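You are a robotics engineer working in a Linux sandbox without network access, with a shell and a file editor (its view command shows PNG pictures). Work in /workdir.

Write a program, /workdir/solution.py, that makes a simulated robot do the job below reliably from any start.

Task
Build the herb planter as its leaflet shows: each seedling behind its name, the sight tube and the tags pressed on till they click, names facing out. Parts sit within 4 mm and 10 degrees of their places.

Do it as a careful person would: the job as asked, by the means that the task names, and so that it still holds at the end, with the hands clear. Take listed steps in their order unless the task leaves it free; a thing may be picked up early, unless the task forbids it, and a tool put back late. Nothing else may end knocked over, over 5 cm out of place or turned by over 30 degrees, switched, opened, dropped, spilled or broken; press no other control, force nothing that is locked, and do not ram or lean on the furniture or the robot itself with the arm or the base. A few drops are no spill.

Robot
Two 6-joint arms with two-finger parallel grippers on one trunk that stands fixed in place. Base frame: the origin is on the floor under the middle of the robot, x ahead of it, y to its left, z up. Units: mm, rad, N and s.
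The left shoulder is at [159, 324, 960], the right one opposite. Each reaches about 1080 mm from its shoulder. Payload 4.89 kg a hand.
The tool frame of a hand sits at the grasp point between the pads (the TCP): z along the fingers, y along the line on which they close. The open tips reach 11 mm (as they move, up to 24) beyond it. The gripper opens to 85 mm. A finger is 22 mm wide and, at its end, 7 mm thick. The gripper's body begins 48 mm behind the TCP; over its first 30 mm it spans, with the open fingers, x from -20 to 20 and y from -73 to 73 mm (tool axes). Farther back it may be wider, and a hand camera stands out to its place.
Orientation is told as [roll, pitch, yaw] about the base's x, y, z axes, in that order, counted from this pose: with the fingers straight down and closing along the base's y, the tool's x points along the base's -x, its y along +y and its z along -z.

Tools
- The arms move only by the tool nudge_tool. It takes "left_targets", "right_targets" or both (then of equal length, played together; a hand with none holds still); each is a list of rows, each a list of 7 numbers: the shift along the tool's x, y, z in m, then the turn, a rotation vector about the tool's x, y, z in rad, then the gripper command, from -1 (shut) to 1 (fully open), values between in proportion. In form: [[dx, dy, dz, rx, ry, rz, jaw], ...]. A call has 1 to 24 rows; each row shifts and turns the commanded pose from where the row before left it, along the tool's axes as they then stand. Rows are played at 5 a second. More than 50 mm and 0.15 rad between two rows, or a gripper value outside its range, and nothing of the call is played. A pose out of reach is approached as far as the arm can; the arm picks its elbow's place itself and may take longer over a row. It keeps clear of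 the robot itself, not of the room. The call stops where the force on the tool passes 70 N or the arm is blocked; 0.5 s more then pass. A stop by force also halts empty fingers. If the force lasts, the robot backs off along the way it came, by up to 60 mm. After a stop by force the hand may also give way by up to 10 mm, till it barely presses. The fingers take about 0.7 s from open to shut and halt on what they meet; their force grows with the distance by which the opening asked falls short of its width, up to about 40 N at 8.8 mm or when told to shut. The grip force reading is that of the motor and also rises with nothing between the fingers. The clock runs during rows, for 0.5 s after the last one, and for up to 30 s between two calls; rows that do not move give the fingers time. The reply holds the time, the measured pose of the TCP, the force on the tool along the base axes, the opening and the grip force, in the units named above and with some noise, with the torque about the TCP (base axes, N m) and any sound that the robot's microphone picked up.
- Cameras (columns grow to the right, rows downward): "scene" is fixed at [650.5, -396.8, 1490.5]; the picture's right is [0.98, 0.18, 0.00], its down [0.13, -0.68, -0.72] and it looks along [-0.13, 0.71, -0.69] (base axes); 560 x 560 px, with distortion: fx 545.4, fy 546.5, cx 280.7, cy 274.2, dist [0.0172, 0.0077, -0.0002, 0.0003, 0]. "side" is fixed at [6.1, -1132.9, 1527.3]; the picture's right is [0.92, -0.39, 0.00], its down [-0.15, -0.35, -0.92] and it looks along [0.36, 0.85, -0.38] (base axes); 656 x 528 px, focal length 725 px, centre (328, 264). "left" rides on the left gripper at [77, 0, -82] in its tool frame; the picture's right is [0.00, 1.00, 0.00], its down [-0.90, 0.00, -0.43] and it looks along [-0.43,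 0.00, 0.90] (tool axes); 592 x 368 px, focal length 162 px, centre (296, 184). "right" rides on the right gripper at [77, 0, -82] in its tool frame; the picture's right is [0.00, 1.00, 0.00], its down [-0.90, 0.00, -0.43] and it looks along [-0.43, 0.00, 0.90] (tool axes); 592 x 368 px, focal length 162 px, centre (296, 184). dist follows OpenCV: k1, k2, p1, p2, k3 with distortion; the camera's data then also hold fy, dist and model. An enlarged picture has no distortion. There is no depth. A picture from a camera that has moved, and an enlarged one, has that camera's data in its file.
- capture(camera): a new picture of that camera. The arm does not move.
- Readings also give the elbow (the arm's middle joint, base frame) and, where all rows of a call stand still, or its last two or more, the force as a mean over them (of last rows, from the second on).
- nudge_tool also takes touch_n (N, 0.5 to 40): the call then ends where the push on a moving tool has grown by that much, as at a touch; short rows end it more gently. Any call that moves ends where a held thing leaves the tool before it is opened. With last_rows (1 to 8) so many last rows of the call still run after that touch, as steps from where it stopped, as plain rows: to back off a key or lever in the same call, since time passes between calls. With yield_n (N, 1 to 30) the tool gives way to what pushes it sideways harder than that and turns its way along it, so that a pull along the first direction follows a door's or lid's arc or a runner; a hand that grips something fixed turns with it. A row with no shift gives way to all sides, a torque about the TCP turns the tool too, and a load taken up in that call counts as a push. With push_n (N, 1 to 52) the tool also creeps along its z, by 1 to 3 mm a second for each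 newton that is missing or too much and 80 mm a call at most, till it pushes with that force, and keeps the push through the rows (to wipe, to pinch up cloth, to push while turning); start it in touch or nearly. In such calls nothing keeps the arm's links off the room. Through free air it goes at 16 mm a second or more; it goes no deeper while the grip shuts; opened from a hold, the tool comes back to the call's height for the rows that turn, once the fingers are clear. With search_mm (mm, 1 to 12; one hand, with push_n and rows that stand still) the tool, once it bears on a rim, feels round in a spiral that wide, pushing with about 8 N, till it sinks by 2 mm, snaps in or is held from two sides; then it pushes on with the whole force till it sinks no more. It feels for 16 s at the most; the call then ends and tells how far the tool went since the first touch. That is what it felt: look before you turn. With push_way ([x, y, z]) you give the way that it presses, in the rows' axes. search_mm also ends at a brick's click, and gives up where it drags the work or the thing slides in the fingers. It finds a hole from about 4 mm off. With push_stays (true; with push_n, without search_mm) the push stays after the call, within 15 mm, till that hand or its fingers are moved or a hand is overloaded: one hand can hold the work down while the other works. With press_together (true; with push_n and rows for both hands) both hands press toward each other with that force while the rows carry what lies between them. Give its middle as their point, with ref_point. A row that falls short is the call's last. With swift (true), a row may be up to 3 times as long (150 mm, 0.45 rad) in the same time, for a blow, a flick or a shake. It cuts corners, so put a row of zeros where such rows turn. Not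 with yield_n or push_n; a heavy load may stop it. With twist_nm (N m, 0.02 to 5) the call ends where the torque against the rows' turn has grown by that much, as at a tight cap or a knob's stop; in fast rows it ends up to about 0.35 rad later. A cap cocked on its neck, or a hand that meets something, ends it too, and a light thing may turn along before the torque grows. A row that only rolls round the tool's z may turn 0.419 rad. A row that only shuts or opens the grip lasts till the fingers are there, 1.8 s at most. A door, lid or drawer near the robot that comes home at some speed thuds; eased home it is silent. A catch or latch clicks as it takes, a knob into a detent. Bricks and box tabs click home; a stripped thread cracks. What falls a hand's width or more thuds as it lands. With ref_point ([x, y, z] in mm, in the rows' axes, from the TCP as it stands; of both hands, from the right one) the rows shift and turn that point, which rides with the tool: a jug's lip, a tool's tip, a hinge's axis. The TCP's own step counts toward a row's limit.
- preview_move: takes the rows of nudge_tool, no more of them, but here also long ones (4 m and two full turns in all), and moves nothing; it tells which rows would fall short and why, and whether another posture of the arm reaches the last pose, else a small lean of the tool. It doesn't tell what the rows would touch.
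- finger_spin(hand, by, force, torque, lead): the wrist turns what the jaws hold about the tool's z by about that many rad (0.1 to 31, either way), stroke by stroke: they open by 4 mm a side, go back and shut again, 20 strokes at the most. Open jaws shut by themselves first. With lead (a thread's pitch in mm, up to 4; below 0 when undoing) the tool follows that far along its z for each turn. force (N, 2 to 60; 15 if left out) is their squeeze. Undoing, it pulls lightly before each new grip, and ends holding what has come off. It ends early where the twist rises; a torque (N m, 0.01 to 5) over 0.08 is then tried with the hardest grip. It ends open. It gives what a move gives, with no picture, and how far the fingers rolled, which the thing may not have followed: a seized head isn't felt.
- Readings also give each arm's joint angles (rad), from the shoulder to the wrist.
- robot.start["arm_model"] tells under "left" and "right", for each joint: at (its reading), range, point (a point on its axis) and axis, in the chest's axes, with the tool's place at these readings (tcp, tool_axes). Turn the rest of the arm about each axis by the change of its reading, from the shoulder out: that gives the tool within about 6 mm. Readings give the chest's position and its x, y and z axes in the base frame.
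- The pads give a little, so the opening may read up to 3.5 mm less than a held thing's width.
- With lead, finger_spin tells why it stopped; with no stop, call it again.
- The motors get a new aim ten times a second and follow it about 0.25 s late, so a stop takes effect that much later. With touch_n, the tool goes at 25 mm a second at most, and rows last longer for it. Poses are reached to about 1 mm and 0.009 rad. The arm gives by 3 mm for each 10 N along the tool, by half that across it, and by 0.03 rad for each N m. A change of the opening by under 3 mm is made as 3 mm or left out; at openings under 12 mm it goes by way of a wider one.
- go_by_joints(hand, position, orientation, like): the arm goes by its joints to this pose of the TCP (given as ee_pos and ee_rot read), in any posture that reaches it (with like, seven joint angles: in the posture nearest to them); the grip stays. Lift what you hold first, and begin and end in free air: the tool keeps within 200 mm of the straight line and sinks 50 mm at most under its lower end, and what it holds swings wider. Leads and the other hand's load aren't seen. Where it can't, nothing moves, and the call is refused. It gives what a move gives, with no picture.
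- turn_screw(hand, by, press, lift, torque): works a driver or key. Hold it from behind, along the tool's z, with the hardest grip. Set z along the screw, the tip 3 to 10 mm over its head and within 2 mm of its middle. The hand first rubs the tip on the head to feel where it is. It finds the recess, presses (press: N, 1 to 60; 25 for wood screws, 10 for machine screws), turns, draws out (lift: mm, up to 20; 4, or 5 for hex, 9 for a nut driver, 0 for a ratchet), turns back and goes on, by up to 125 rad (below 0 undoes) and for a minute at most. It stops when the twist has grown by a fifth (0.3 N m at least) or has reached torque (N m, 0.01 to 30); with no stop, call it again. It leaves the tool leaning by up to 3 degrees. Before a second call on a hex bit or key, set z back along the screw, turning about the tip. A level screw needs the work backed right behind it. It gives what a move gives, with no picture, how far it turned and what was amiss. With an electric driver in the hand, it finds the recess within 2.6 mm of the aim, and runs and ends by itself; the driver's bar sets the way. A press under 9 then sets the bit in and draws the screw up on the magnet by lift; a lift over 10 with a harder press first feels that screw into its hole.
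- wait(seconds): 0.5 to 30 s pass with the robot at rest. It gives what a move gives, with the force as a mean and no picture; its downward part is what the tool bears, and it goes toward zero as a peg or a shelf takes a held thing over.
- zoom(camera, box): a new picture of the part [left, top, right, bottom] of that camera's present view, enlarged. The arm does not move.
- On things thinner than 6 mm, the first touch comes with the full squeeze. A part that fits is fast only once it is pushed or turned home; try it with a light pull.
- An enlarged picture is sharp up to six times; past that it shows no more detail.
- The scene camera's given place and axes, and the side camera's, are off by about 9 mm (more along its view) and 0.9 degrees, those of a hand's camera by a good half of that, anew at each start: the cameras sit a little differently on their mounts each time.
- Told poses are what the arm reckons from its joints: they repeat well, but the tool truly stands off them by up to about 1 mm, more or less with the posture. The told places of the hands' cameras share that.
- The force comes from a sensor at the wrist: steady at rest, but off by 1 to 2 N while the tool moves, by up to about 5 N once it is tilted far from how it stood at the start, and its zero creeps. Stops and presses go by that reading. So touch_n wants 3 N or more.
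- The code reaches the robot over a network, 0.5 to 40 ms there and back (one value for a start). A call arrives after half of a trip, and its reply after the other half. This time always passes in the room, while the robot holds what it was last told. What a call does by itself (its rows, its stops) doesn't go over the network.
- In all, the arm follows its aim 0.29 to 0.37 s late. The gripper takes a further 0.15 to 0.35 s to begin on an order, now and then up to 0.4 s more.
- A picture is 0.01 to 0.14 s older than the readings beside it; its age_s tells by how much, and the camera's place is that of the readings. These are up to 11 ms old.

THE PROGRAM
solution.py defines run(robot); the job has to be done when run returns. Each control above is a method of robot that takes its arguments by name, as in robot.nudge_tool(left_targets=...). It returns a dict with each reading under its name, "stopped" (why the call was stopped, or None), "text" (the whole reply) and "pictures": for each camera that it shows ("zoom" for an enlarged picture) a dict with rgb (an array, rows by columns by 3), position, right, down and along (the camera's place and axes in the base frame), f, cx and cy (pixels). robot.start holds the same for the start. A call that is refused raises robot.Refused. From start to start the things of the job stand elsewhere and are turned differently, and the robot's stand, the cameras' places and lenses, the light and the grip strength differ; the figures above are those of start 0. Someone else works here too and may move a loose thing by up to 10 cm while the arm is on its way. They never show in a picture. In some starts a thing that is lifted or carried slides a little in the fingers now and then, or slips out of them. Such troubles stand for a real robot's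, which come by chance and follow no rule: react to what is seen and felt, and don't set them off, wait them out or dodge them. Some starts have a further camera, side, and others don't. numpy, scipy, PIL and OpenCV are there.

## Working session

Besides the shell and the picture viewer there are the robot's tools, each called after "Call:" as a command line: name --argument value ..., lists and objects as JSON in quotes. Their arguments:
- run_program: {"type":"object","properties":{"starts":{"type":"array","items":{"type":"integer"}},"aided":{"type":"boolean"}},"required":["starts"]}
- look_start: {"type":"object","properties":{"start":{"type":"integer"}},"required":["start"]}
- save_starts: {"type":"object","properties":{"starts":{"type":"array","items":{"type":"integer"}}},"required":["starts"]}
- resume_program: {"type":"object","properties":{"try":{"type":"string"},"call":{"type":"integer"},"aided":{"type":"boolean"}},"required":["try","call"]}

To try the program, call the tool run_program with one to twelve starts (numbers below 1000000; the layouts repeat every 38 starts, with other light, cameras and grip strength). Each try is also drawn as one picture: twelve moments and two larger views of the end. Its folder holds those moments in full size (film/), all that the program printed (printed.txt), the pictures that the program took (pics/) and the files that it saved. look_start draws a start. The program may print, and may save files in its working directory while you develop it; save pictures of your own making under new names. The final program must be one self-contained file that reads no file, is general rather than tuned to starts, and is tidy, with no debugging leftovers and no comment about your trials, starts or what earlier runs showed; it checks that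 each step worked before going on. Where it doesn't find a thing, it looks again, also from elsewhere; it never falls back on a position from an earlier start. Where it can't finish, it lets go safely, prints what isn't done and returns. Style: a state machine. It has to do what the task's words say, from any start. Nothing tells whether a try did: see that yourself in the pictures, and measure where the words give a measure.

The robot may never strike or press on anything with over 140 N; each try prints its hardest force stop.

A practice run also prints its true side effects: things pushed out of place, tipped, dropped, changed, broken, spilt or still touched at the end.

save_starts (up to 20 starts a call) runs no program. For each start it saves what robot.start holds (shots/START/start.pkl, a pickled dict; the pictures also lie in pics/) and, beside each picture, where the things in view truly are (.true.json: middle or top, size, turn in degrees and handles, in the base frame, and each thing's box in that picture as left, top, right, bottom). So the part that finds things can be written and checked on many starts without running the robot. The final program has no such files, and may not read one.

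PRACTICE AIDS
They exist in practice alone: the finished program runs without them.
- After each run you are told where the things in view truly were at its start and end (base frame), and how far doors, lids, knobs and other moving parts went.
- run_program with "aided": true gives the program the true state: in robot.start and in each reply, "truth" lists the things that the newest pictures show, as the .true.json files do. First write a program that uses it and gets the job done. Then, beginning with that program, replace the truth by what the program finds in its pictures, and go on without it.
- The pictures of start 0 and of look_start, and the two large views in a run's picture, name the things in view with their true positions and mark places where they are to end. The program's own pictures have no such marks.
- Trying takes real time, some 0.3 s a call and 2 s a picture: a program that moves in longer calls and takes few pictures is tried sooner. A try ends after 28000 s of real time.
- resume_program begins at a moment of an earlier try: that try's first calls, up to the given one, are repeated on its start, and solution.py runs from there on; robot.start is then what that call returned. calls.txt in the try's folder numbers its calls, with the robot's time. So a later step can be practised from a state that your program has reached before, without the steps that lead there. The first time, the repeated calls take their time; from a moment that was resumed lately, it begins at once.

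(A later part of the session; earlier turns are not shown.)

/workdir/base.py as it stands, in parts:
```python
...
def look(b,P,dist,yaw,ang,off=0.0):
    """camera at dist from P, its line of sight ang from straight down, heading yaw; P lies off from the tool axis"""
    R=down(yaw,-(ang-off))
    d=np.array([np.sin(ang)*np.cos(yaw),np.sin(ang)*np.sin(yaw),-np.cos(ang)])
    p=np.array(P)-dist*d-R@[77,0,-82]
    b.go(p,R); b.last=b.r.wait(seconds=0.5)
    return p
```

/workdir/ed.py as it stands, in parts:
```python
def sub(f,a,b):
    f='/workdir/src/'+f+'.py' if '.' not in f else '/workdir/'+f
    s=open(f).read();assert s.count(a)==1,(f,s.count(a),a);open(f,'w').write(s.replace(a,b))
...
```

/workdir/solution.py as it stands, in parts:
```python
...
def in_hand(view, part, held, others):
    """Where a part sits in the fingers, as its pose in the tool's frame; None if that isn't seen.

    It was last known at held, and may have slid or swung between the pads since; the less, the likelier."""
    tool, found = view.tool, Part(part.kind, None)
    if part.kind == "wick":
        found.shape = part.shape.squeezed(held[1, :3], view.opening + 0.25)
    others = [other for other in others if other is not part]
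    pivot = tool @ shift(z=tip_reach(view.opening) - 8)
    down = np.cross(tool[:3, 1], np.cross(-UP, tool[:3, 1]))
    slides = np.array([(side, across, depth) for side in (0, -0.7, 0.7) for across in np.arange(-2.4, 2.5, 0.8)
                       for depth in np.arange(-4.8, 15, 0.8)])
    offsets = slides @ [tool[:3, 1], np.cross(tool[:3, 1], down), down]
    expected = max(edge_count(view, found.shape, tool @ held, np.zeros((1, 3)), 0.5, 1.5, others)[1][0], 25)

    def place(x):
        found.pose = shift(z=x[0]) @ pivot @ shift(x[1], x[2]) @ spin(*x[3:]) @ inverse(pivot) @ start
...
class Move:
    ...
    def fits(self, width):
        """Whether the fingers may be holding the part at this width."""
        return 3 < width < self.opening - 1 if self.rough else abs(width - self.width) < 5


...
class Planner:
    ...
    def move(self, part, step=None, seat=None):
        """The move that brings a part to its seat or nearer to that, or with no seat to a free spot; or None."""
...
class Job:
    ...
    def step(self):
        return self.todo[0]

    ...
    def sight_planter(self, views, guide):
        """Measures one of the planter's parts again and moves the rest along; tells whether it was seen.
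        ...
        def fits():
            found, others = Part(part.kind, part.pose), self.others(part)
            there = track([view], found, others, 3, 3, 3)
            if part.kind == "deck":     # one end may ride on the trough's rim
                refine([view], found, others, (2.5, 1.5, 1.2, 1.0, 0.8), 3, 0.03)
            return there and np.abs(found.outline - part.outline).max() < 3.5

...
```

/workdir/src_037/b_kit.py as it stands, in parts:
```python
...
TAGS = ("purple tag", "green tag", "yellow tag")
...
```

```bash
cd /workdir && cat src/g_job.py
```

```text
# ------------------------------------------------------------------- the job

TABLE_HEIGHT = 740.0
PARKED = shift(350, -450, 1150) @ TOOL_DOWN
OVERVIEWS = [shift(480, 300, 1150), shift(560, 220, 1200), shift(420, 160, 1220)]
WIDE_BOX = [127, 0, 465, 210]       # the part of the hand's picture that lies clear of the fingers
SWEEP = [   # from the table's front and left edges: x, y and height; then the hand's yaw and tilt
    (185, 200, 250, 0, 0), (185, 410, 250, 0, 0), (185, 620, 250, 0, 0), (330, 640, 230, 0, -0.45),
    (385, 620, 250, 0, 0), (385, 410, 250, 0, 0), (385, 200, 250, 0, 0), (300, 170, 200, 0.35, -0.6)]
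WICK_TRIES = np.array([(0, 0), (1.1, 0), (-1.1, 0), (0, 1.1), (0, -1.1)])     # along the pads and across them
MOST_SETBACKS, MOST_MOVES = 7, 24   # for one step


class Setback(Exception):
    """A step didn't go as it should."""


class Job:
    """The state machine. Each state is a method that returns the next one."""

    def __init__(self, robot):
        self.robot, self.arm, self.camera = robot, Arm(robot), Camera()
        self.room = self.planner = self.trough = None
        self.parts = []         # every part whose place is known
        self.seated = {}        # the part in the planter for each step done
        self.move = None        # the move under way
        self.held = None        # the pose of its part in the tool's frame
        self.view = None        # a picture that the next state needs
        self.doubtful = []      # parts that were only half made out
        self.mistakes = []      # and those that turned out not to be there
        self.setbacks = self.moves = 0

    def run(self):
        state = self.park
        while state:
            try:
                state = state()
            except Exception as reason:     # a setback, a refused call or anything else: the way on is the same
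                self.report(f"setback in {state.__name__}: {reason}")
                self.setbacks += 1
                state = None if state == self.finish else self.recover

    def report(self, text):
        print(f"{self.arm.reading['time']:.0f} s: {text}")

    # --- what is known

    @property
    def todo(self):
        return [step for step in STEPS if step not in self.seated]

    @property
    def step(self):
        return self.todo[0]

    @property
    def planter(self):
        return [self.trough, *self.seated.values()]

    @property
    def loose(self):
        return [part for part in self.parts if part not in self.planter]

    @property
    def strays(self):
        """The loose parts that lie in or on the planter."""
        low = self.room.level + 4
        return [part for part in self.loose if self.trough.distance(np.array([[*part.middle[:2], low]])) < 0]

    @property
    def wanted(self):
        """The loose parts that would do for the next step."""
        return [part for part in self.strays or self.loose if part.kind == self.step.kind]

    @property
    def missing(self):
        return {kind: count - sum(part.kind == kind for part in self.parts) for kind, count in KIT.items()}

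    def others(self, part):
        return [other for other in self.parts if other is not part]

    def lose(self, part, reason):
        self.parts.remove(part)
        raise Setback(f"the {part.kind} {reason}")

    def planter_moved(self, change):
        for part in self.planter:
            part.pose = change @ part.pose

    def sight_planter(self, views, guide, needed=0.4):
        """Measures one of the planter's parts again and moves the rest along; tells whether it was seen.

        Its double edges can fit in more than one place, so it is taken to have moved only if that fits much better."""
        still, moved, others = Part(guide.kind, guide.pose), Part(guide.kind, guide.pose), self.others(guide)
        refine(views, still, others, (1.3, 1.0, 0.8))
        still.score = evidence(views, still, others)
        track(views, moved, others, 8, 4)
        found = still if still.score > moved.score - 0.12 else moved
        if found.score > needed:
            self.planter_moved(found.pose @ inverse(guide.pose))
        return found.score > needed

    # --- looking and moving

    def picture(self, box=None):
        self.arm.rest()
        if box is None:
            return View(self.robot.capture(camera="left")["pictures"]["left"], self.camera, self.arm.width)
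        return View(self.robot.zoom(camera="left", box=box)["pictures"]["zoom"], self.camera, self.arm.width)

    def close_up(self, points, margin):
        """An enlarged picture of some points and so many mm round them."""
        local = apply(inverse(self.arm.tool() @ CAMERA_IN_TOOL @ self.camera.mount), np.atleast_2d(points))
        scale = CAMERA_FOCUS / np.maximum(local[:, 2:], 20)
        pixels = local[:, :2] * scale + CAMERA_SIZE / 2
        low, high = (np.clip(edge, 0, CAMERA_SIZE) for edge in
                     ((pixels - margin * scale).min(0), (pixels + margin * scale).max(0)))
        half = CAMERA_SIZE / 2 * np.clip(((high - low) / CAMERA_SIZE).max(), 0.18, 0.95)
        middle = np.clip((low + high) / 2, half, CAMERA_SIZE - half)
        return self.picture([int(round(value)) for value in (*(middle - half), *(middle + half))])

    def looks_at(self, target, margin, headings, part=None, **options):
        """Enlarged pictures of a point and so many mm round it, one for each row of headings that has a good one."""
        for yaws in headings:
            self.planner.roll = self.arm.joints[5]
            pose = self.planner.viewpoint(target, yaws, part, **options)
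            if pose is not None:
                self.travel(pose, FULL_OPENING)
                yield self.close_up(target, margin)

    def looks_round(self, target, margin, part=None, **options):
        """Pictures of a point from four sides, across the trough and along it."""
        sides = heading(self.trough.pose[:3, 0]) + np.array([1, 0, -1, 2])[:, None] * np.pi / 2
        return self.looks_at(target, margin, sides + (0, 0.45, -0.45), part, **options)

    def view_from(self, x, y, height, yaw=0.0, tilt=0.0):
        """A picture from a place over the table, or from as near it as the arm can safely get."""
        spots = np.linspace((x, y), (self.room.front + 200, self.room.left - 380), 20)
        turned = spin(z=yaw) @ TOOL_DOWN @ spin(y=tilt)
        poses = np.array([shift(*spot, self.room.level + height) @ turned for spot in spots])
        self.travel(poses[np.argmax(self.planner.clearance(poses, FULL_OPENING) > 12)], FULL_OPENING)
        return self.picture(WIDE_BOX)

    def sweep(self, turn=0.0):
        """Pictures that cover the kit's part of the table."""
        return [self.view_from(self.room.front + x, self.room.left - y, height, yaw if tilt else turn, tilt)
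                for x, y, height, yaw, tilt in SWEEP]

    def travel(self, goal, opening=None):
        """Goes to a tool pose along a clear way, the last of it down gently; empty fingers may change their opening."""
        arm, part = self.arm, None if self.held is None else self.move.part
        if opening is not None:
            if self.planner.clearance(arm.tool()[None], opening)[0] < 3:
                self.rise_clear()
            arm.opening = opening

        def route():
            return self.planner.route(arm.tool(), goal, arm.width if part else arm.opening, part, self.held)

        for _ in range(6):
            poses = route()
            if poses is None and part:      # a load that is hemmed in is drawn straight up
                self.rise_clear()
                poses = route()
            if poses is None:
                raise Setback("no clear way")
            while len(poses) > 1 and np.allclose(poses[-2][:2], goal[:2], atol=0.005):
                poses.pop()
            stopped = arm.play(poses)
            if stopped and not arm.slipped:
                arm.retrace(poses)
            if not stopped and abs(poses[-1][2, 3] - goal[2, 3]) > 1:
                stopped = arm.line(goal, 25, touch_n=10)
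            if not stopped:
                return arm.settle(goal)
            if not (part and arm.slipped):
                break
            self.check_hold()
        raise Setback(stopped)

    def lower(self, goal, force, step=4.0):
        """Goes straight to a pose unless it touches something; tells whether it did."""
        return self.arm.line(goal, step, touch_n=force) is not None

    def rise(self, height, step=15.0):
        self.arm.line(shift(z=height) @ self.arm.tool(), step)

    def rise_clear(self):
        self.rise(max(0, self.room.level + 185 - self.arm.tool()[2, 3]))

    # --- states: getting to know the place

    def park(self):
        if self.arm.line(PARKED, 45, "right"):
            raise Setback("the right arm can't get out of the way")
        return self.find_table

    def find_table(self):
        for pose in OVERVIEWS:
            self.arm.line(pose @ TOOL_DOWN, 45)
            self.view = self.picture()
            find_white(self.view, TABLE_HEIGHT)
            self.room = find_table(self.view, TABLE_HEIGHT)
            if self.room:
                self.planner = Planner(self.room, self.parts)
                return self.survey
        raise Setback("the table isn't in sight")

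    def survey(self):
        views = self.sweep(0.25 * (self.setbacks % 3 - 1) if self.setbacks else 0.0)
        trough, deck = (find_board(views, self.room, kind) for kind in ("trough", "deck"))
        if not (trough and deck):
            raise Setback("the trough or the deck isn't in sight")
        x, y = (trough.middle + deck.middle)[:2] / 2
        y = min(y, self.room.left - 290)
        around = [self.view_from(x, y, 175, yaw) for yaw in (2.2, 0.75, -0.75, -2.2)]
        around.append(self.view_from(x - 20, y, 190, 0, -0.5))
        level, share = calibrate(around + views, self.camera, [trough, deck], self.room.level)
        room = find_table(self.view, level)
        if share < 0.45 or not room or not find_leaflet([self.view, *views], room):
            raise Setback("the pictures don't agree")
        room.leaflet_home = room.leaflet
        self.room = self.planner.room = room
        self.trough = trough
        self.parts[:] = filter(None, [trough, find_board(views, room, "deck")])
        return self.take_stock(views)

    def search(self):
        """Looks the table over again for the parts that aren't where they were."""
        self.room.width = 760 if self.setbacks > 2 else 700
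        views = self.sweep((0.6, 0.0, -0.6)[self.setbacks % 3])
        self.find_planter(views)
        self.parts[:] = self.planter + [part for part in self.loose if track(views, part, self.parts, 4, 4)]
        return self.take_stock(views)

    def take_stock(self, views):
        if self.missing["deck"]:
            self.parts += filter(None, [find_board(views, self.room, "deck", (0, 5, 20, 40, 60))])
        found = find_parts(views, self.room, self.missing, self.parts, self.mistakes)
        self.doubtful = [part for part in found if part.score < SURE]
        self.parts += [part for part in found if part not in self.doubtful]
        return self.search_closely if any(self.missing.values()) else self.choose

    def search_closely(self):
        """Looks from all round at the doubtful parts, where the last one was lost, and at the planter."""
        for part in self.doubtful:
            if self.missing[part.kind] and self.look_for([part], part.middle) and part not in self.parts:
                self.mistakes.append(part)
        if isinstance(self.move, Move):
            kind = self.move.part.kind
            seats = [Part(kind, self.trough.pose @ step.seat)
                     for step in self.todo if family(step.kind) == family(kind)]
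            for place in [self.move.part.middle] + [apply(self.trough.pose, (x, -15, 0)) for x in (-65, 65)]:
                self.look_for([seat for seat in seats if np.hypot(*(seat.middle - place)[:2]) < 70], place)
        if self.todo and not (self.wanted or self.strays):
            raise Setback(f"no {self.step.kind} in sight")
        return self.choose

    def look_for(self, guesses, place):
        """Looks near a place for the missing parts, as guessed and then in any attitude; tells whether it could."""
        place = np.array([*place[:2], self.room.level + 40])
        kinds = [kind for kind, count in self.missing.items() if count and kind != "deck"]
        views = list(self.looks_round(place, 90, distances=(125, 160))) if kinds else []
        for kind in kinds if len(views) > 1 else ():
            part = first(guess for guess in guesses if guess.kind == kind and examine(views, guess, self.parts)) \
                or find_fallen(views, self.room, kind, place, self.parts, self.mistakes)
            if part and self.room.holds(part.middle)[0]:
                self.parts.append(part)
                if kind in HERBS and part not in guesses:
                    name_seedlings(views, [part], [herb for herb in HERBS if herb == kind or self.missing[herb]])
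        return len(views) > 1

    def find_planter(self, views):
        """Finds the planter again. Moved lengthwise, it still half fits where it was, so it is always sought widely."""
        trough = self.trough
        turns = [turn_about(trough, trough.pose, 0, 0, 0, rad(a)) for a in range(-30, 31, 3)]
        far = Part("trough", search(views, trough.shape, turns, grid(120, 6), 5.0)[1])
        refine(views, far, (), (9, 6, 4, 2.5, 1.3, 1.0))
        self.sight_planter(views, trough)
        if overall_evidence(views, far) > overall_evidence(views, trough) + 0.06:
            self.planter_moved(far.pose @ inverse(trough.pose))
        if not self.sight_planter(views, trough):
            raise Setback("the planter isn't in sight")

    # --- states: what to do next

    def choose(self):
        self.moves += 1
        self.planner.roll = self.arm.joints[5]
        if self.moves > MOST_MOVES:
            return self.finish
        if not self.todo:
            self.move = self.planner.shove(0)
            return self.slide_leaflet if self.move else self.finish
        if not (self.wanted or self.strays):
            return self.search
        seat = self.trough.pose @ self.step.seat
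        for part in self.wanted:    # one that slipped may have fallen into its seat
            if not self.step.clicks and part.pose[2, 2] > 0.995 and np.abs(part.pose - seat)[:3, 3].max() < 2 \
                    and (part.shape.round or part.pose[:3, 0] @ seat[:3, 0] > 0.999):
                return self.done(part, self.step)
        if self.step.kind in TAGS and any(tag.upright and not tag.read for tag in self.wanted):
            return self.read_tag
        parts = self.wanted or self.strays
        goal = (self.step, seat) if self.wanted else (None, None)
        move = self.planner.next_move(parts, self.loose, *goal)
        if move is None:
            self.mistakes += parts
            self.parts[:] = [part for part in self.parts if part not in parts]
            raise Setback(f"no way to take the {parts[0].kind}")
        self.move = move
        return self.slide_leaflet if isinstance(move, Shove) else self.approach

    def read_tag(self):
        """Looks on which face a standing tag bears its name, and turns its frame to suit."""
        tag = self.wanted[0]
        yaws = heading(tag.pose[:3, 1]) + np.array([0, np.pi, 0.5, -0.5, np.pi + 0.5, np.pi - 0.5])
        view = first(self.looks_at(tag.middle, 45, [yaws], tag))
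        if view is None:
            raise Setback(f"no place to read the {tag.kind} from")
        there = track([view], tag, self.parts)
        if not (there or hidden(view, tag, self.parts)):
            self.lose(tag, "isn't where it was")
        face, share = lettering(view, tag, self.parts)
        if not there or share is None:
            self.planner.shunned.append(view.tool)
            return self.choose
        if (share > 0.12) != (face < 0):
            tag.pose = tag.pose @ spin(z=np.pi)
        tag.read = True
        return self.choose

    def slide_leaflet(self):
        """Pushes the leaflet's stand along by its edge, out of the hand's way or back again."""
        arm, shove, room = self.arm, self.move, self.room
        self.travel(shove.start @ shift(z=-HOVER), 0.0)
        if self.lower(shove.start, 5, 10):
            self.planner.shunned.append(shove.start)
        else:
            self.lower(shove.end, 15, 10)
            arm.line(shift(*-12 * np.sign(shove.way) * room.leaflet[:3, 1]) @ arm.tool(), 10)
            room.leaflet = room.leaflet @ shift(y=shove.way)
        arm.line(arm.tool() @ shift(z=-HOVER), 20)
        x, y = room.leaflet[:2, 3]
        if not find_leaflet([self.view_from(x - 110, y + side, 230, 0, -0.3) for side in (60, -60)], room):
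            raise Setback("the leaflet isn't in sight")
        return self.choose

    # --- states: one move

    def approach(self):
        """Hovers over the part and makes sure that it lies as planned."""
        part = self.move.part
        self.travel(shift(z=HOVER) @ part.pose @ self.move.grasp, self.move.opening)
        before = part.outline
        self.view = self.close_up(before, 22)
        if not (track([self.view], part, self.parts) or hidden(self.view, part, self.parts)):
            self.planner.shunned.append(part.pose @ self.move.grasp)
            self.lose(part, "isn't where it was")
        return self.choose if np.abs(part.outline - before).max() > 4 else self.grasp

    def grasp(self):
        arm, move, part = self.arm, self.move, self.move.part
        self.planner.shunned.append(part.pose @ move.grasp)
        if self.lower(shift(z=3) @ part.pose @ move.grasp, 5, 8):
            raise Setback("the fingers met something on their way down")
        view = self.close_up(part.outline, 10)
        if track([view], Part(part.kind, part.pose), self.others(part), 3, 4):
            refine([self.view, view], part, self.parts, (1.3, 1.0, 0.8))
        elif not hidden(view, part, self.parts):
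            raise Setback(f"the {part.kind} isn't between the fingers")
        move.origin = part.pose
        arm.settle(part.pose @ move.grasp)
        soft = GRIPS["wick"].width if move.rough else move.width
        arm.grip(soft - 3.2 if part.kind == "wick" else 0.0)      # felt must keep its hole open
        if not move.fits(arm.width):
            raise Setback(f"the fingers closed to {arm.width:.0f} mm")
        held = inverse(arm.tool()) @ part.pose
        self.held = shift(y=apply(inverse(move.grasp) - held, part.shape.middle)[1]) @ held     # the pads centre it
        self.rise(30, 10)
        self.check_hold()
        self.planner.shunned.pop()
        return self.carry

    def feel_hold(self):
        self.move.part.pose = self.arm.tool() @ self.held
        if not self.move.fits(self.arm.width):
            raise Setback(f"the {self.move.part.kind} slipped")

    def check_hold(self):
        """Makes sure that the part is in the fingers, and looks how it sits there."""
        part = self.move.part
        view = self.close_up(apply(self.arm.tool() @ self.held, part.shape.solid), 12)
        self.feel_hold()
        held = self.held if self.move.rough else in_hand(view, part, self.held, self.parts)
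        if held is not None:
            self.held, part.pose = held, self.arm.tool() @ held
        elif not hidden(view, part, self.parts):
            raise Setback(f"the {part.kind} isn't seen in the fingers")

    def tool_for(self, goal):
        """The tool's pose that puts the held part at a goal."""
        if self.move.part.shape.round and goal[2, 2] > 0.9:
            goal = goal @ spin(z=heading(self.move.grasp[:3, 1]) - heading(self.held[1, :3]))
        return goal @ inverse(self.held)

    def carry(self):
        """Brings the part over its goal: at first over the planter's rim, and the deck to one side, to hide less."""
        move = self.move
        height = 28 + self.step.lead * move.final
        if move.final and not move.aims:
            height = max(height, self.room.level + RIM + 12 - move.goal[2, 3])
        hover = shift(z=height) @ self.tool_for(move.goal)
        if move.final and move.part.kind == "deck":
            across = self.trough.pose[:3, 1]
            hover = shift(*-110 * np.sign(across[0]) * across) @ hover
        self.travel(hover)
        self.check_hold()
        landing = shift(z=4) @ self.tool_for(move.goal)
        if self.planner.room_to_land(landing[None], move.part, move.width, move.width)[0] < -2:
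            raise Setback(f"the {move.part.kind} has turned too far in the fingers")
        return self.aim if move.final else self.set_down

    def let_go(self):
        """Opens the fingers as far as there is room, and lifts them off."""
        move, tool = self.move, self.arm.tool()[None]
        openings = [min(move.width + spare, FULL_OPENING) for spare in (24, 14, 9)]
        roomy = [width for width in openings if self.planner.room_to_land(tool, move.part, width, width)[0] > 1.5]
        self.arm.grip(roomy[0] if roomy else move.width + 6)
        self.held = None
        self.rise(HOVER)

    def put_down(self, pose):
        """Lowers the held part from just over a pose until it bears, and lets go."""
        goal = self.tool_for(pose)
        self.arm.line(shift(z=20) @ goal, 10)
        self.lower(shift(z=-15) @ goal, 3, 3)
        self.let_go()
        self.move.part.pose = pose

    def set_down(self):
        part = self.move.part
        self.put_down(self.move.goal)
        if self.move.rough:
            self.parts.remove(part)
            return self.search
        view = self.close_up(part.outline, 25)
        if not (track([view], part, self.parts) or hidden(view, part, self.parts)):
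            self.lose(part, "didn't stay where it was put")
        return self.choose

    def aim(self):
        """Measures the part that takes this one, from above it; a second, closer look may be blocked."""
        move, step = self.move, self.step
        guide = self.seated.get(step.guide, self.trough)
        before = guide.pose
        entry = apply(self.trough.pose, step.entry)
        view = self.close_up(guide.outline, 8) if step.kind == "deck" else self.close_up(entry, 60)
        if not self.sight_planter([view], guide) and (move.misses or not move.aims):
            raise Setback("the planter isn't seen where it was")
        move.goal = guide.pose @ inverse(before) @ move.goal
        move.aims += 1
        return self.carry if move.aims == 1 and step.entry[2] + 28 < RIM else self.insert

    @property
    def proud(self):
        """How far the held part's foot stands over its seat."""
        return (self.arm.tool() @ self.held)[2, 3] - self.move.goal[2, 3]

    def press(self, force, **options):
        """Presses straight down; tells whether a click was heard."""
        tool = self.arm.tool()
        self.arm.play([tool] * 4, push_n=force, push_way=(-UP @ tool[:3, :3]).tolist(), **options)
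        return self.arm.clicked

    def insert(self):
        """Lowers the part into its seat. If it sticks, a hard part is pressed and then feels for the way in;
        a wick, which would tip, is tried again a little to one side."""
        arm, move, step = self.arm, self.move, self.step
        goal = self.tool_for(move.goal)
        if step.kind == "wick":
            goal = shift(*WICK_TRIES[move.misses] @ np.array([np.cross(goal[:3, 1], UP), goal[:3, 1]])) @ goal
        if step.kind == "deck":
            arm.line(shift(z=step.lead + 28) @ goal, 20)
        arm.line(shift(z=step.lead + 4) @ goal, 10)
        arm.settle(shift(z=step.lead + 4) @ goal)
        self.feel_hold()
        self.lower(shift(z=-5) @ goal, 4, 2.5)
        clicked = arm.clicked
        self.feel_hold()
        if step.kind == "wick" and step.catch < self.proud < step.lead - 0.6:   # the peg is in, but the felt binds
            arm.grip(move.width)
            self.lower(goal, 4, 2.5)
            return self.release
        if self.proud > step.catch and step.kind != "wick":
            clicked = self.press(12 if step.clicks else 9)
        if self.proud > step.catch and step.kind != "wick":
            clicked = self.press(30 if step.clicks else 10, search_mm=3)
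            if self.proud < step.catch:
                dragged = shift(*(arm.tool() - goal)[:2, 3])
                self.planter_moved(dragged)
                move.goal = dragged @ move.goal
        if step.clicks and not clicked and self.proud < step.catch:
            clicked = self.press(34)
        if self.proud < step.catch and (clicked or not step.clicks):
            return self.release
        self.rise(step.lead + 28 - self.proud, 8)
        move.misses += 1
        if move.misses < (len(WICK_TRIES) if step.kind == "wick" else 3):
            return self.carry
        raise Setback(f"the {step.kind} doesn't go home")

    def sits(self, view, step):
        """Whether a picture shows a step's part in its seat."""
        part, guide = self.seated[step], self.seated.get(step.guide, self.trough)
        if part.kind in HERBS:
            return self.sight_planter([view], guide) and plug_shows(view, part, self.parts)

        def fits():
            found, others = Part(part.kind, part.pose), self.others(part)
            there = track([view], found, others, 3, 3, 3)
            if part.kind == "deck":     # one end may ride on the trough's rim
                refine([view], found, others, (2.5, 1.5, 1.2, 1.0, 0.8), 3, 0.03)
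            return there and np.abs(found.outline - part.outline).max() < 3.5

        return fits() or self.sight_planter([view], guide) and fits()

    def release(self):
        """Lets go. Unless the part has clicked home, looks whether it sits, if need be from all round."""
        part, step = self.move.part, self.step
        self.let_go()
        part.pose = self.move.goal

        def views():
            yield self.close_up(apply(part.pose, np.vstack([piece.vertices for piece in part.shape.pieces])), 30)
            yield from self.looks_round(part.middle, part.shape.extent + 35, part)

        self.seated[step] = part
        if not (step.clicks or any(self.sits(view, step) for view in views())):
            del self.seated[step]
            self.lose(part, "isn't seen in its place")
        return self.done(part, step)

    def done(self, part, step):
        self.seated[step] = part
        self.report(f"the {part.kind} is in place")
        self.setbacks = self.moves = 0
        self.planner.shunned.clear()
        return self.choose

    # --- states: setbacks and the end

    def recover(self):
        holding = self.held is not None
        if holding and self.arm.width > 3:
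            self.planner.shunned.append(self.tool_for(self.move.goal))
            return self.put_back if self.setbacks <= MOST_SETBACKS + 2 else self.finish
        if holding:
            self.held = None
            self.parts.remove(self.move.part)
        elif isinstance(self.move, Move) and self.arm.opening < self.move.width:
            self.arm.grip(self.move.opening)
        if self.setbacks > MOST_SETBACKS:
            return self.finish
        if self.trough is None:
            return self.survey if self.room else self.find_table
        self.rise_clear()
        return self.search

    def put_back(self):
        """Returns the held part to the table. A seedling goes high, as it may have slid and hang by its leaves."""
        part, pose = self.move.part, self.planner.put_away(self.move, self.held)
        pose = self.move.origin if pose is None else pose
        hovers = raised(self.tool_for(pose), (160, 45) if part.kind in HERBS else (45, 160))[0]
        self.travel(hovers[np.argmax(self.planner.clearance(hovers, self.arm.width, part, self.held) > 0)])
        self.put_down(pose)
        return self.recover

    def finish(self):
        """Puts down whatever is still in the fingers, takes the hand clear and tells how things stand."""
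        self.report("not done: " + ", ".join(step.kind for step in self.todo) if self.todo else "the planter is built")
        if self.held is not None:
            self.lower(shift(z=self.room.level - self.arm.tool()[2, 3]) @ self.arm.tool(), 3, 10)
            self.let_go()
        if self.room:
            self.rise_clear()
            self.travel(OVERVIEWS[0] @ TOOL_DOWN, FULL_OPENING)


def run(robot):
    Job(robot).run()
```

```bash
cd /workdir && cat ed.py && cat build.py && diff -r src src_037
```

```text
def sub(f,a,b):
    f='/workdir/src/'+f+'.py' if '.' not in f else '/workdir/'+f
    s=open(f).read();assert s.count(a)==1,(f,s.count(a),a);open(f,'w').write(s.replace(a,b))
def between(f,a,b,new):
    f='/workdir/src/'+f+'.py' if '.' not in f else '/workdir/'+f
    s=open(f).read();assert s.count(a)==1,(f,a);i=s.index(a);j=s.index(b,i+1) if b else len(s);open(f,'w').write(s[:i]+new+s[j:])
import sys,glob
files=sorted(glob.glob('src/[a-%s]_*.py'%sys.argv[1]))+sys.argv[2:]
open('solution.py','w').write('\n\n'.join(open(f).read().strip('\n')+'\n' for f in files))
compile(open('solution.py').read(),'solution.py','exec')
diff -r src/c_vision.py src_037/c_vision.py
244,249d243
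< def overall_evidence(views, part):
<     """Like evidence, but all of the pictures count, not only the best."""
<     total, seen = np.sum([edge_count(view, part.shape, part.pose, np.zeros((1, 3)), 0.8, 3.0) for view in views], 0)
<     return total[0] / max(seen[0], 1)
< 
< 
diff -r src/g_job.py src_037/g_job.py
90c90
<     def sight_planter(self, views, guide, needed=0.4):
---
>     def sight_planter(self, views, guide):
99c99
<         if found.score > needed:
---
>         if found.score > 0.4:
101c101
<         return found.score > needed
---
>         return found.score > 0.4
274,283c274,279
<         """Finds the planter again. Moved lengthwise, it still half fits where it was, so it is always sought widely."""
<         trough = self.trough
<         turns = [turn_about(trough, trough.pose, 0, 0, 0, rad(a)) for a in range(-30, 31, 3)]
<         far = Part("trough", search(views, trough.shape, turns, grid(120, 6), 5.0)[1])
<         refine(views, far, (), (9, 6, 4, 2.5, 1.3, 1.0))
<         self.sight_planter(views, trough)
<         if overall_evidence(views, far) > overall_evidence(views, trough) + 0.06:
<             self.planter_moved(far.pose @ inverse(trough.pose))
<         if not self.sight_planter(views, trough):
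<             raise Setback("the planter isn't in sight")
---
>         if not self.sight_planter(views, self.trough):
>             turns = [turn_about(self.trough, self.trough.pose, 0, 0, 0, rad(a)) for a in range(-30, 31, 3)]
>             pose = search(views, self.trough.shape, turns, grid(120, 5), 5.0)[1]
>             self.planter_moved(pose @ inverse(self.trough.pose))
>             if not self.sight_planter(views, self.trough):
>                 raise Setback("the planter isn't in sight")
```

```bash
cd /workdir && python3 - <<'E'
from ed import *
sub('g_job','''        """Measures the part that takes this one, from above it; a second, closer look may be blocked."""''',
'''        """Measures the part that takes this one, from above it; a tag may block the second, closer look."""''')
sub('g_job','''        if not self.sight_planter([view], guide) and (move.misses or not move.aims):
''','''        needed = max(0.4, 0.7 - 0.1 * self.setbacks) if step.kind in ("wick", "float") else 0.4     # the bare floor
        if not self.sight_planter([view], guide, needed) and (move.misses or not move.aims or step.kind not in TAGS):
''')
sub('g_job','''        return fits() or self.sight_planter([view], guide) and fits()
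''','''        if part.kind == "wick":
            return self.sight_planter([view], guide, 0.5) and fits()
        return fits() or self.sight_planter([view], guide) and fits()
''')
E
python3 build.py g && awk 'length>120' solution.py; wc -l solution.py; grep -n "STEPS" -A14 src/b_kit.py | head -60
```

```text
2246 solution.py
```

```bash
cd /workdir && grep -n "STEPS" solution.py | head; grep -n "^class Step" -A45 solution.py
```

```text
1215:STEPS = leaflet_steps()
1702:        return [step for step in STEPS if step not in self.seated]
1192:class Step:
1193-    """One part to fit: its seat in the trough's frame, and the step whose part takes it, if the trough doesn't."""
1194-
1195-    def __init__(self, kind, seat, entry, guide=None, catch=3.0):
1196-        self.kind, self.seat, self.guide = kind, shift(*seat), guide
1197-        self.lead = entry - seat[2]     # how far over the seat its foot must be to come in from the side
1198-        self.catch = catch              # if it stops higher than this over the seat, it has missed the way in
1199-        self.clicks = kind in TAGS + ("tube",)
1200-        self.entry = np.array([*seat[:2], entry])
1201-
1202-
1203-def leaflet_steps():
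1204-    rod_top = FLOOR + 84.5
1205-    wicks = [Step("wick", (x, 0, FLOOR), 25, catch=10) for x in STATIONS]
1206-    deck = Step("deck", (0, 0, DECK_FOOT), rod_top)
1207-    pots = [Step("pot", (x, 0, POT_FOOT), DECK_TOP, deck, 10) for x in STATIONS]
1208-    seedlings = [Step(herb, (x, 0, POT_FOOT + 4), POT_FOOT + 49.7, pot, 12)
1209-                 for herb, x, pot in zip(HERBS, STATIONS, pots)]
1210-    tags = [Step(tag, (x, SHELF_PEGS, 10), 20.8, catch=7) for tag, x in zip(TAGS, STATIONS)]
1211-    return [*wicks, Step("float", (GAUGE, 0, FLOOR), 14), deck, Step("tube", (GAUGE, 0, DECK_TOP), rod_top, deck, 7),
1212-            *pots, *seedlings, *tags]
1213-
1214-
1215-STEPS = leaflet_steps()
1216-
1217-
1218-class Grip:
1219-    """How the fingers take a kind of part."""
1220-
1221-    def __init__(self, width, tips, turns=None, lean=26, lying_at=0, lying_width=None, length=None):
1222-        self.width, self.tips = width, tips     # of the standing part; tips is their height on it
1223-        self.turns = turns                      # of the closing line from the part's y; None for any
1224-        self.lean = rad(lean)                   # the most that the hand may lean to fit the part
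1225-        self.lying_at = lying_at                # where along a lying part the tips go
1226-        self.lying_width = lying_width or width
1227-        self.length = length                    # if a lying part can be taken by its ends
1228-
1229-
1230-GRIPS = {
1231-    "wick": Grip(21.8, 13, lying_at=18, length=24.9),
1232-    "float": Grip(6.6, 62, lying_at=18, lying_width=26),
1233-    "deck": Grip(61.8, 7, turns=(0, np.pi), lean=1),
1234-    "tube": Grip(26.4, 14, lean=18, lying_at=27, length=45.8),
1235-    "pot": Grip(51.8, 41.5, lean=32, lying_at=44, length=49.7),
1236-    **{herb: Grip(35.6, 47.5, lying_at=38) for herb in HERBS},
1237-    **{tag: Grip(49, 21, turns=(np.pi / 2, -np.pi / 2), lean=32, lying_at=22) for tag in TAGS},
```

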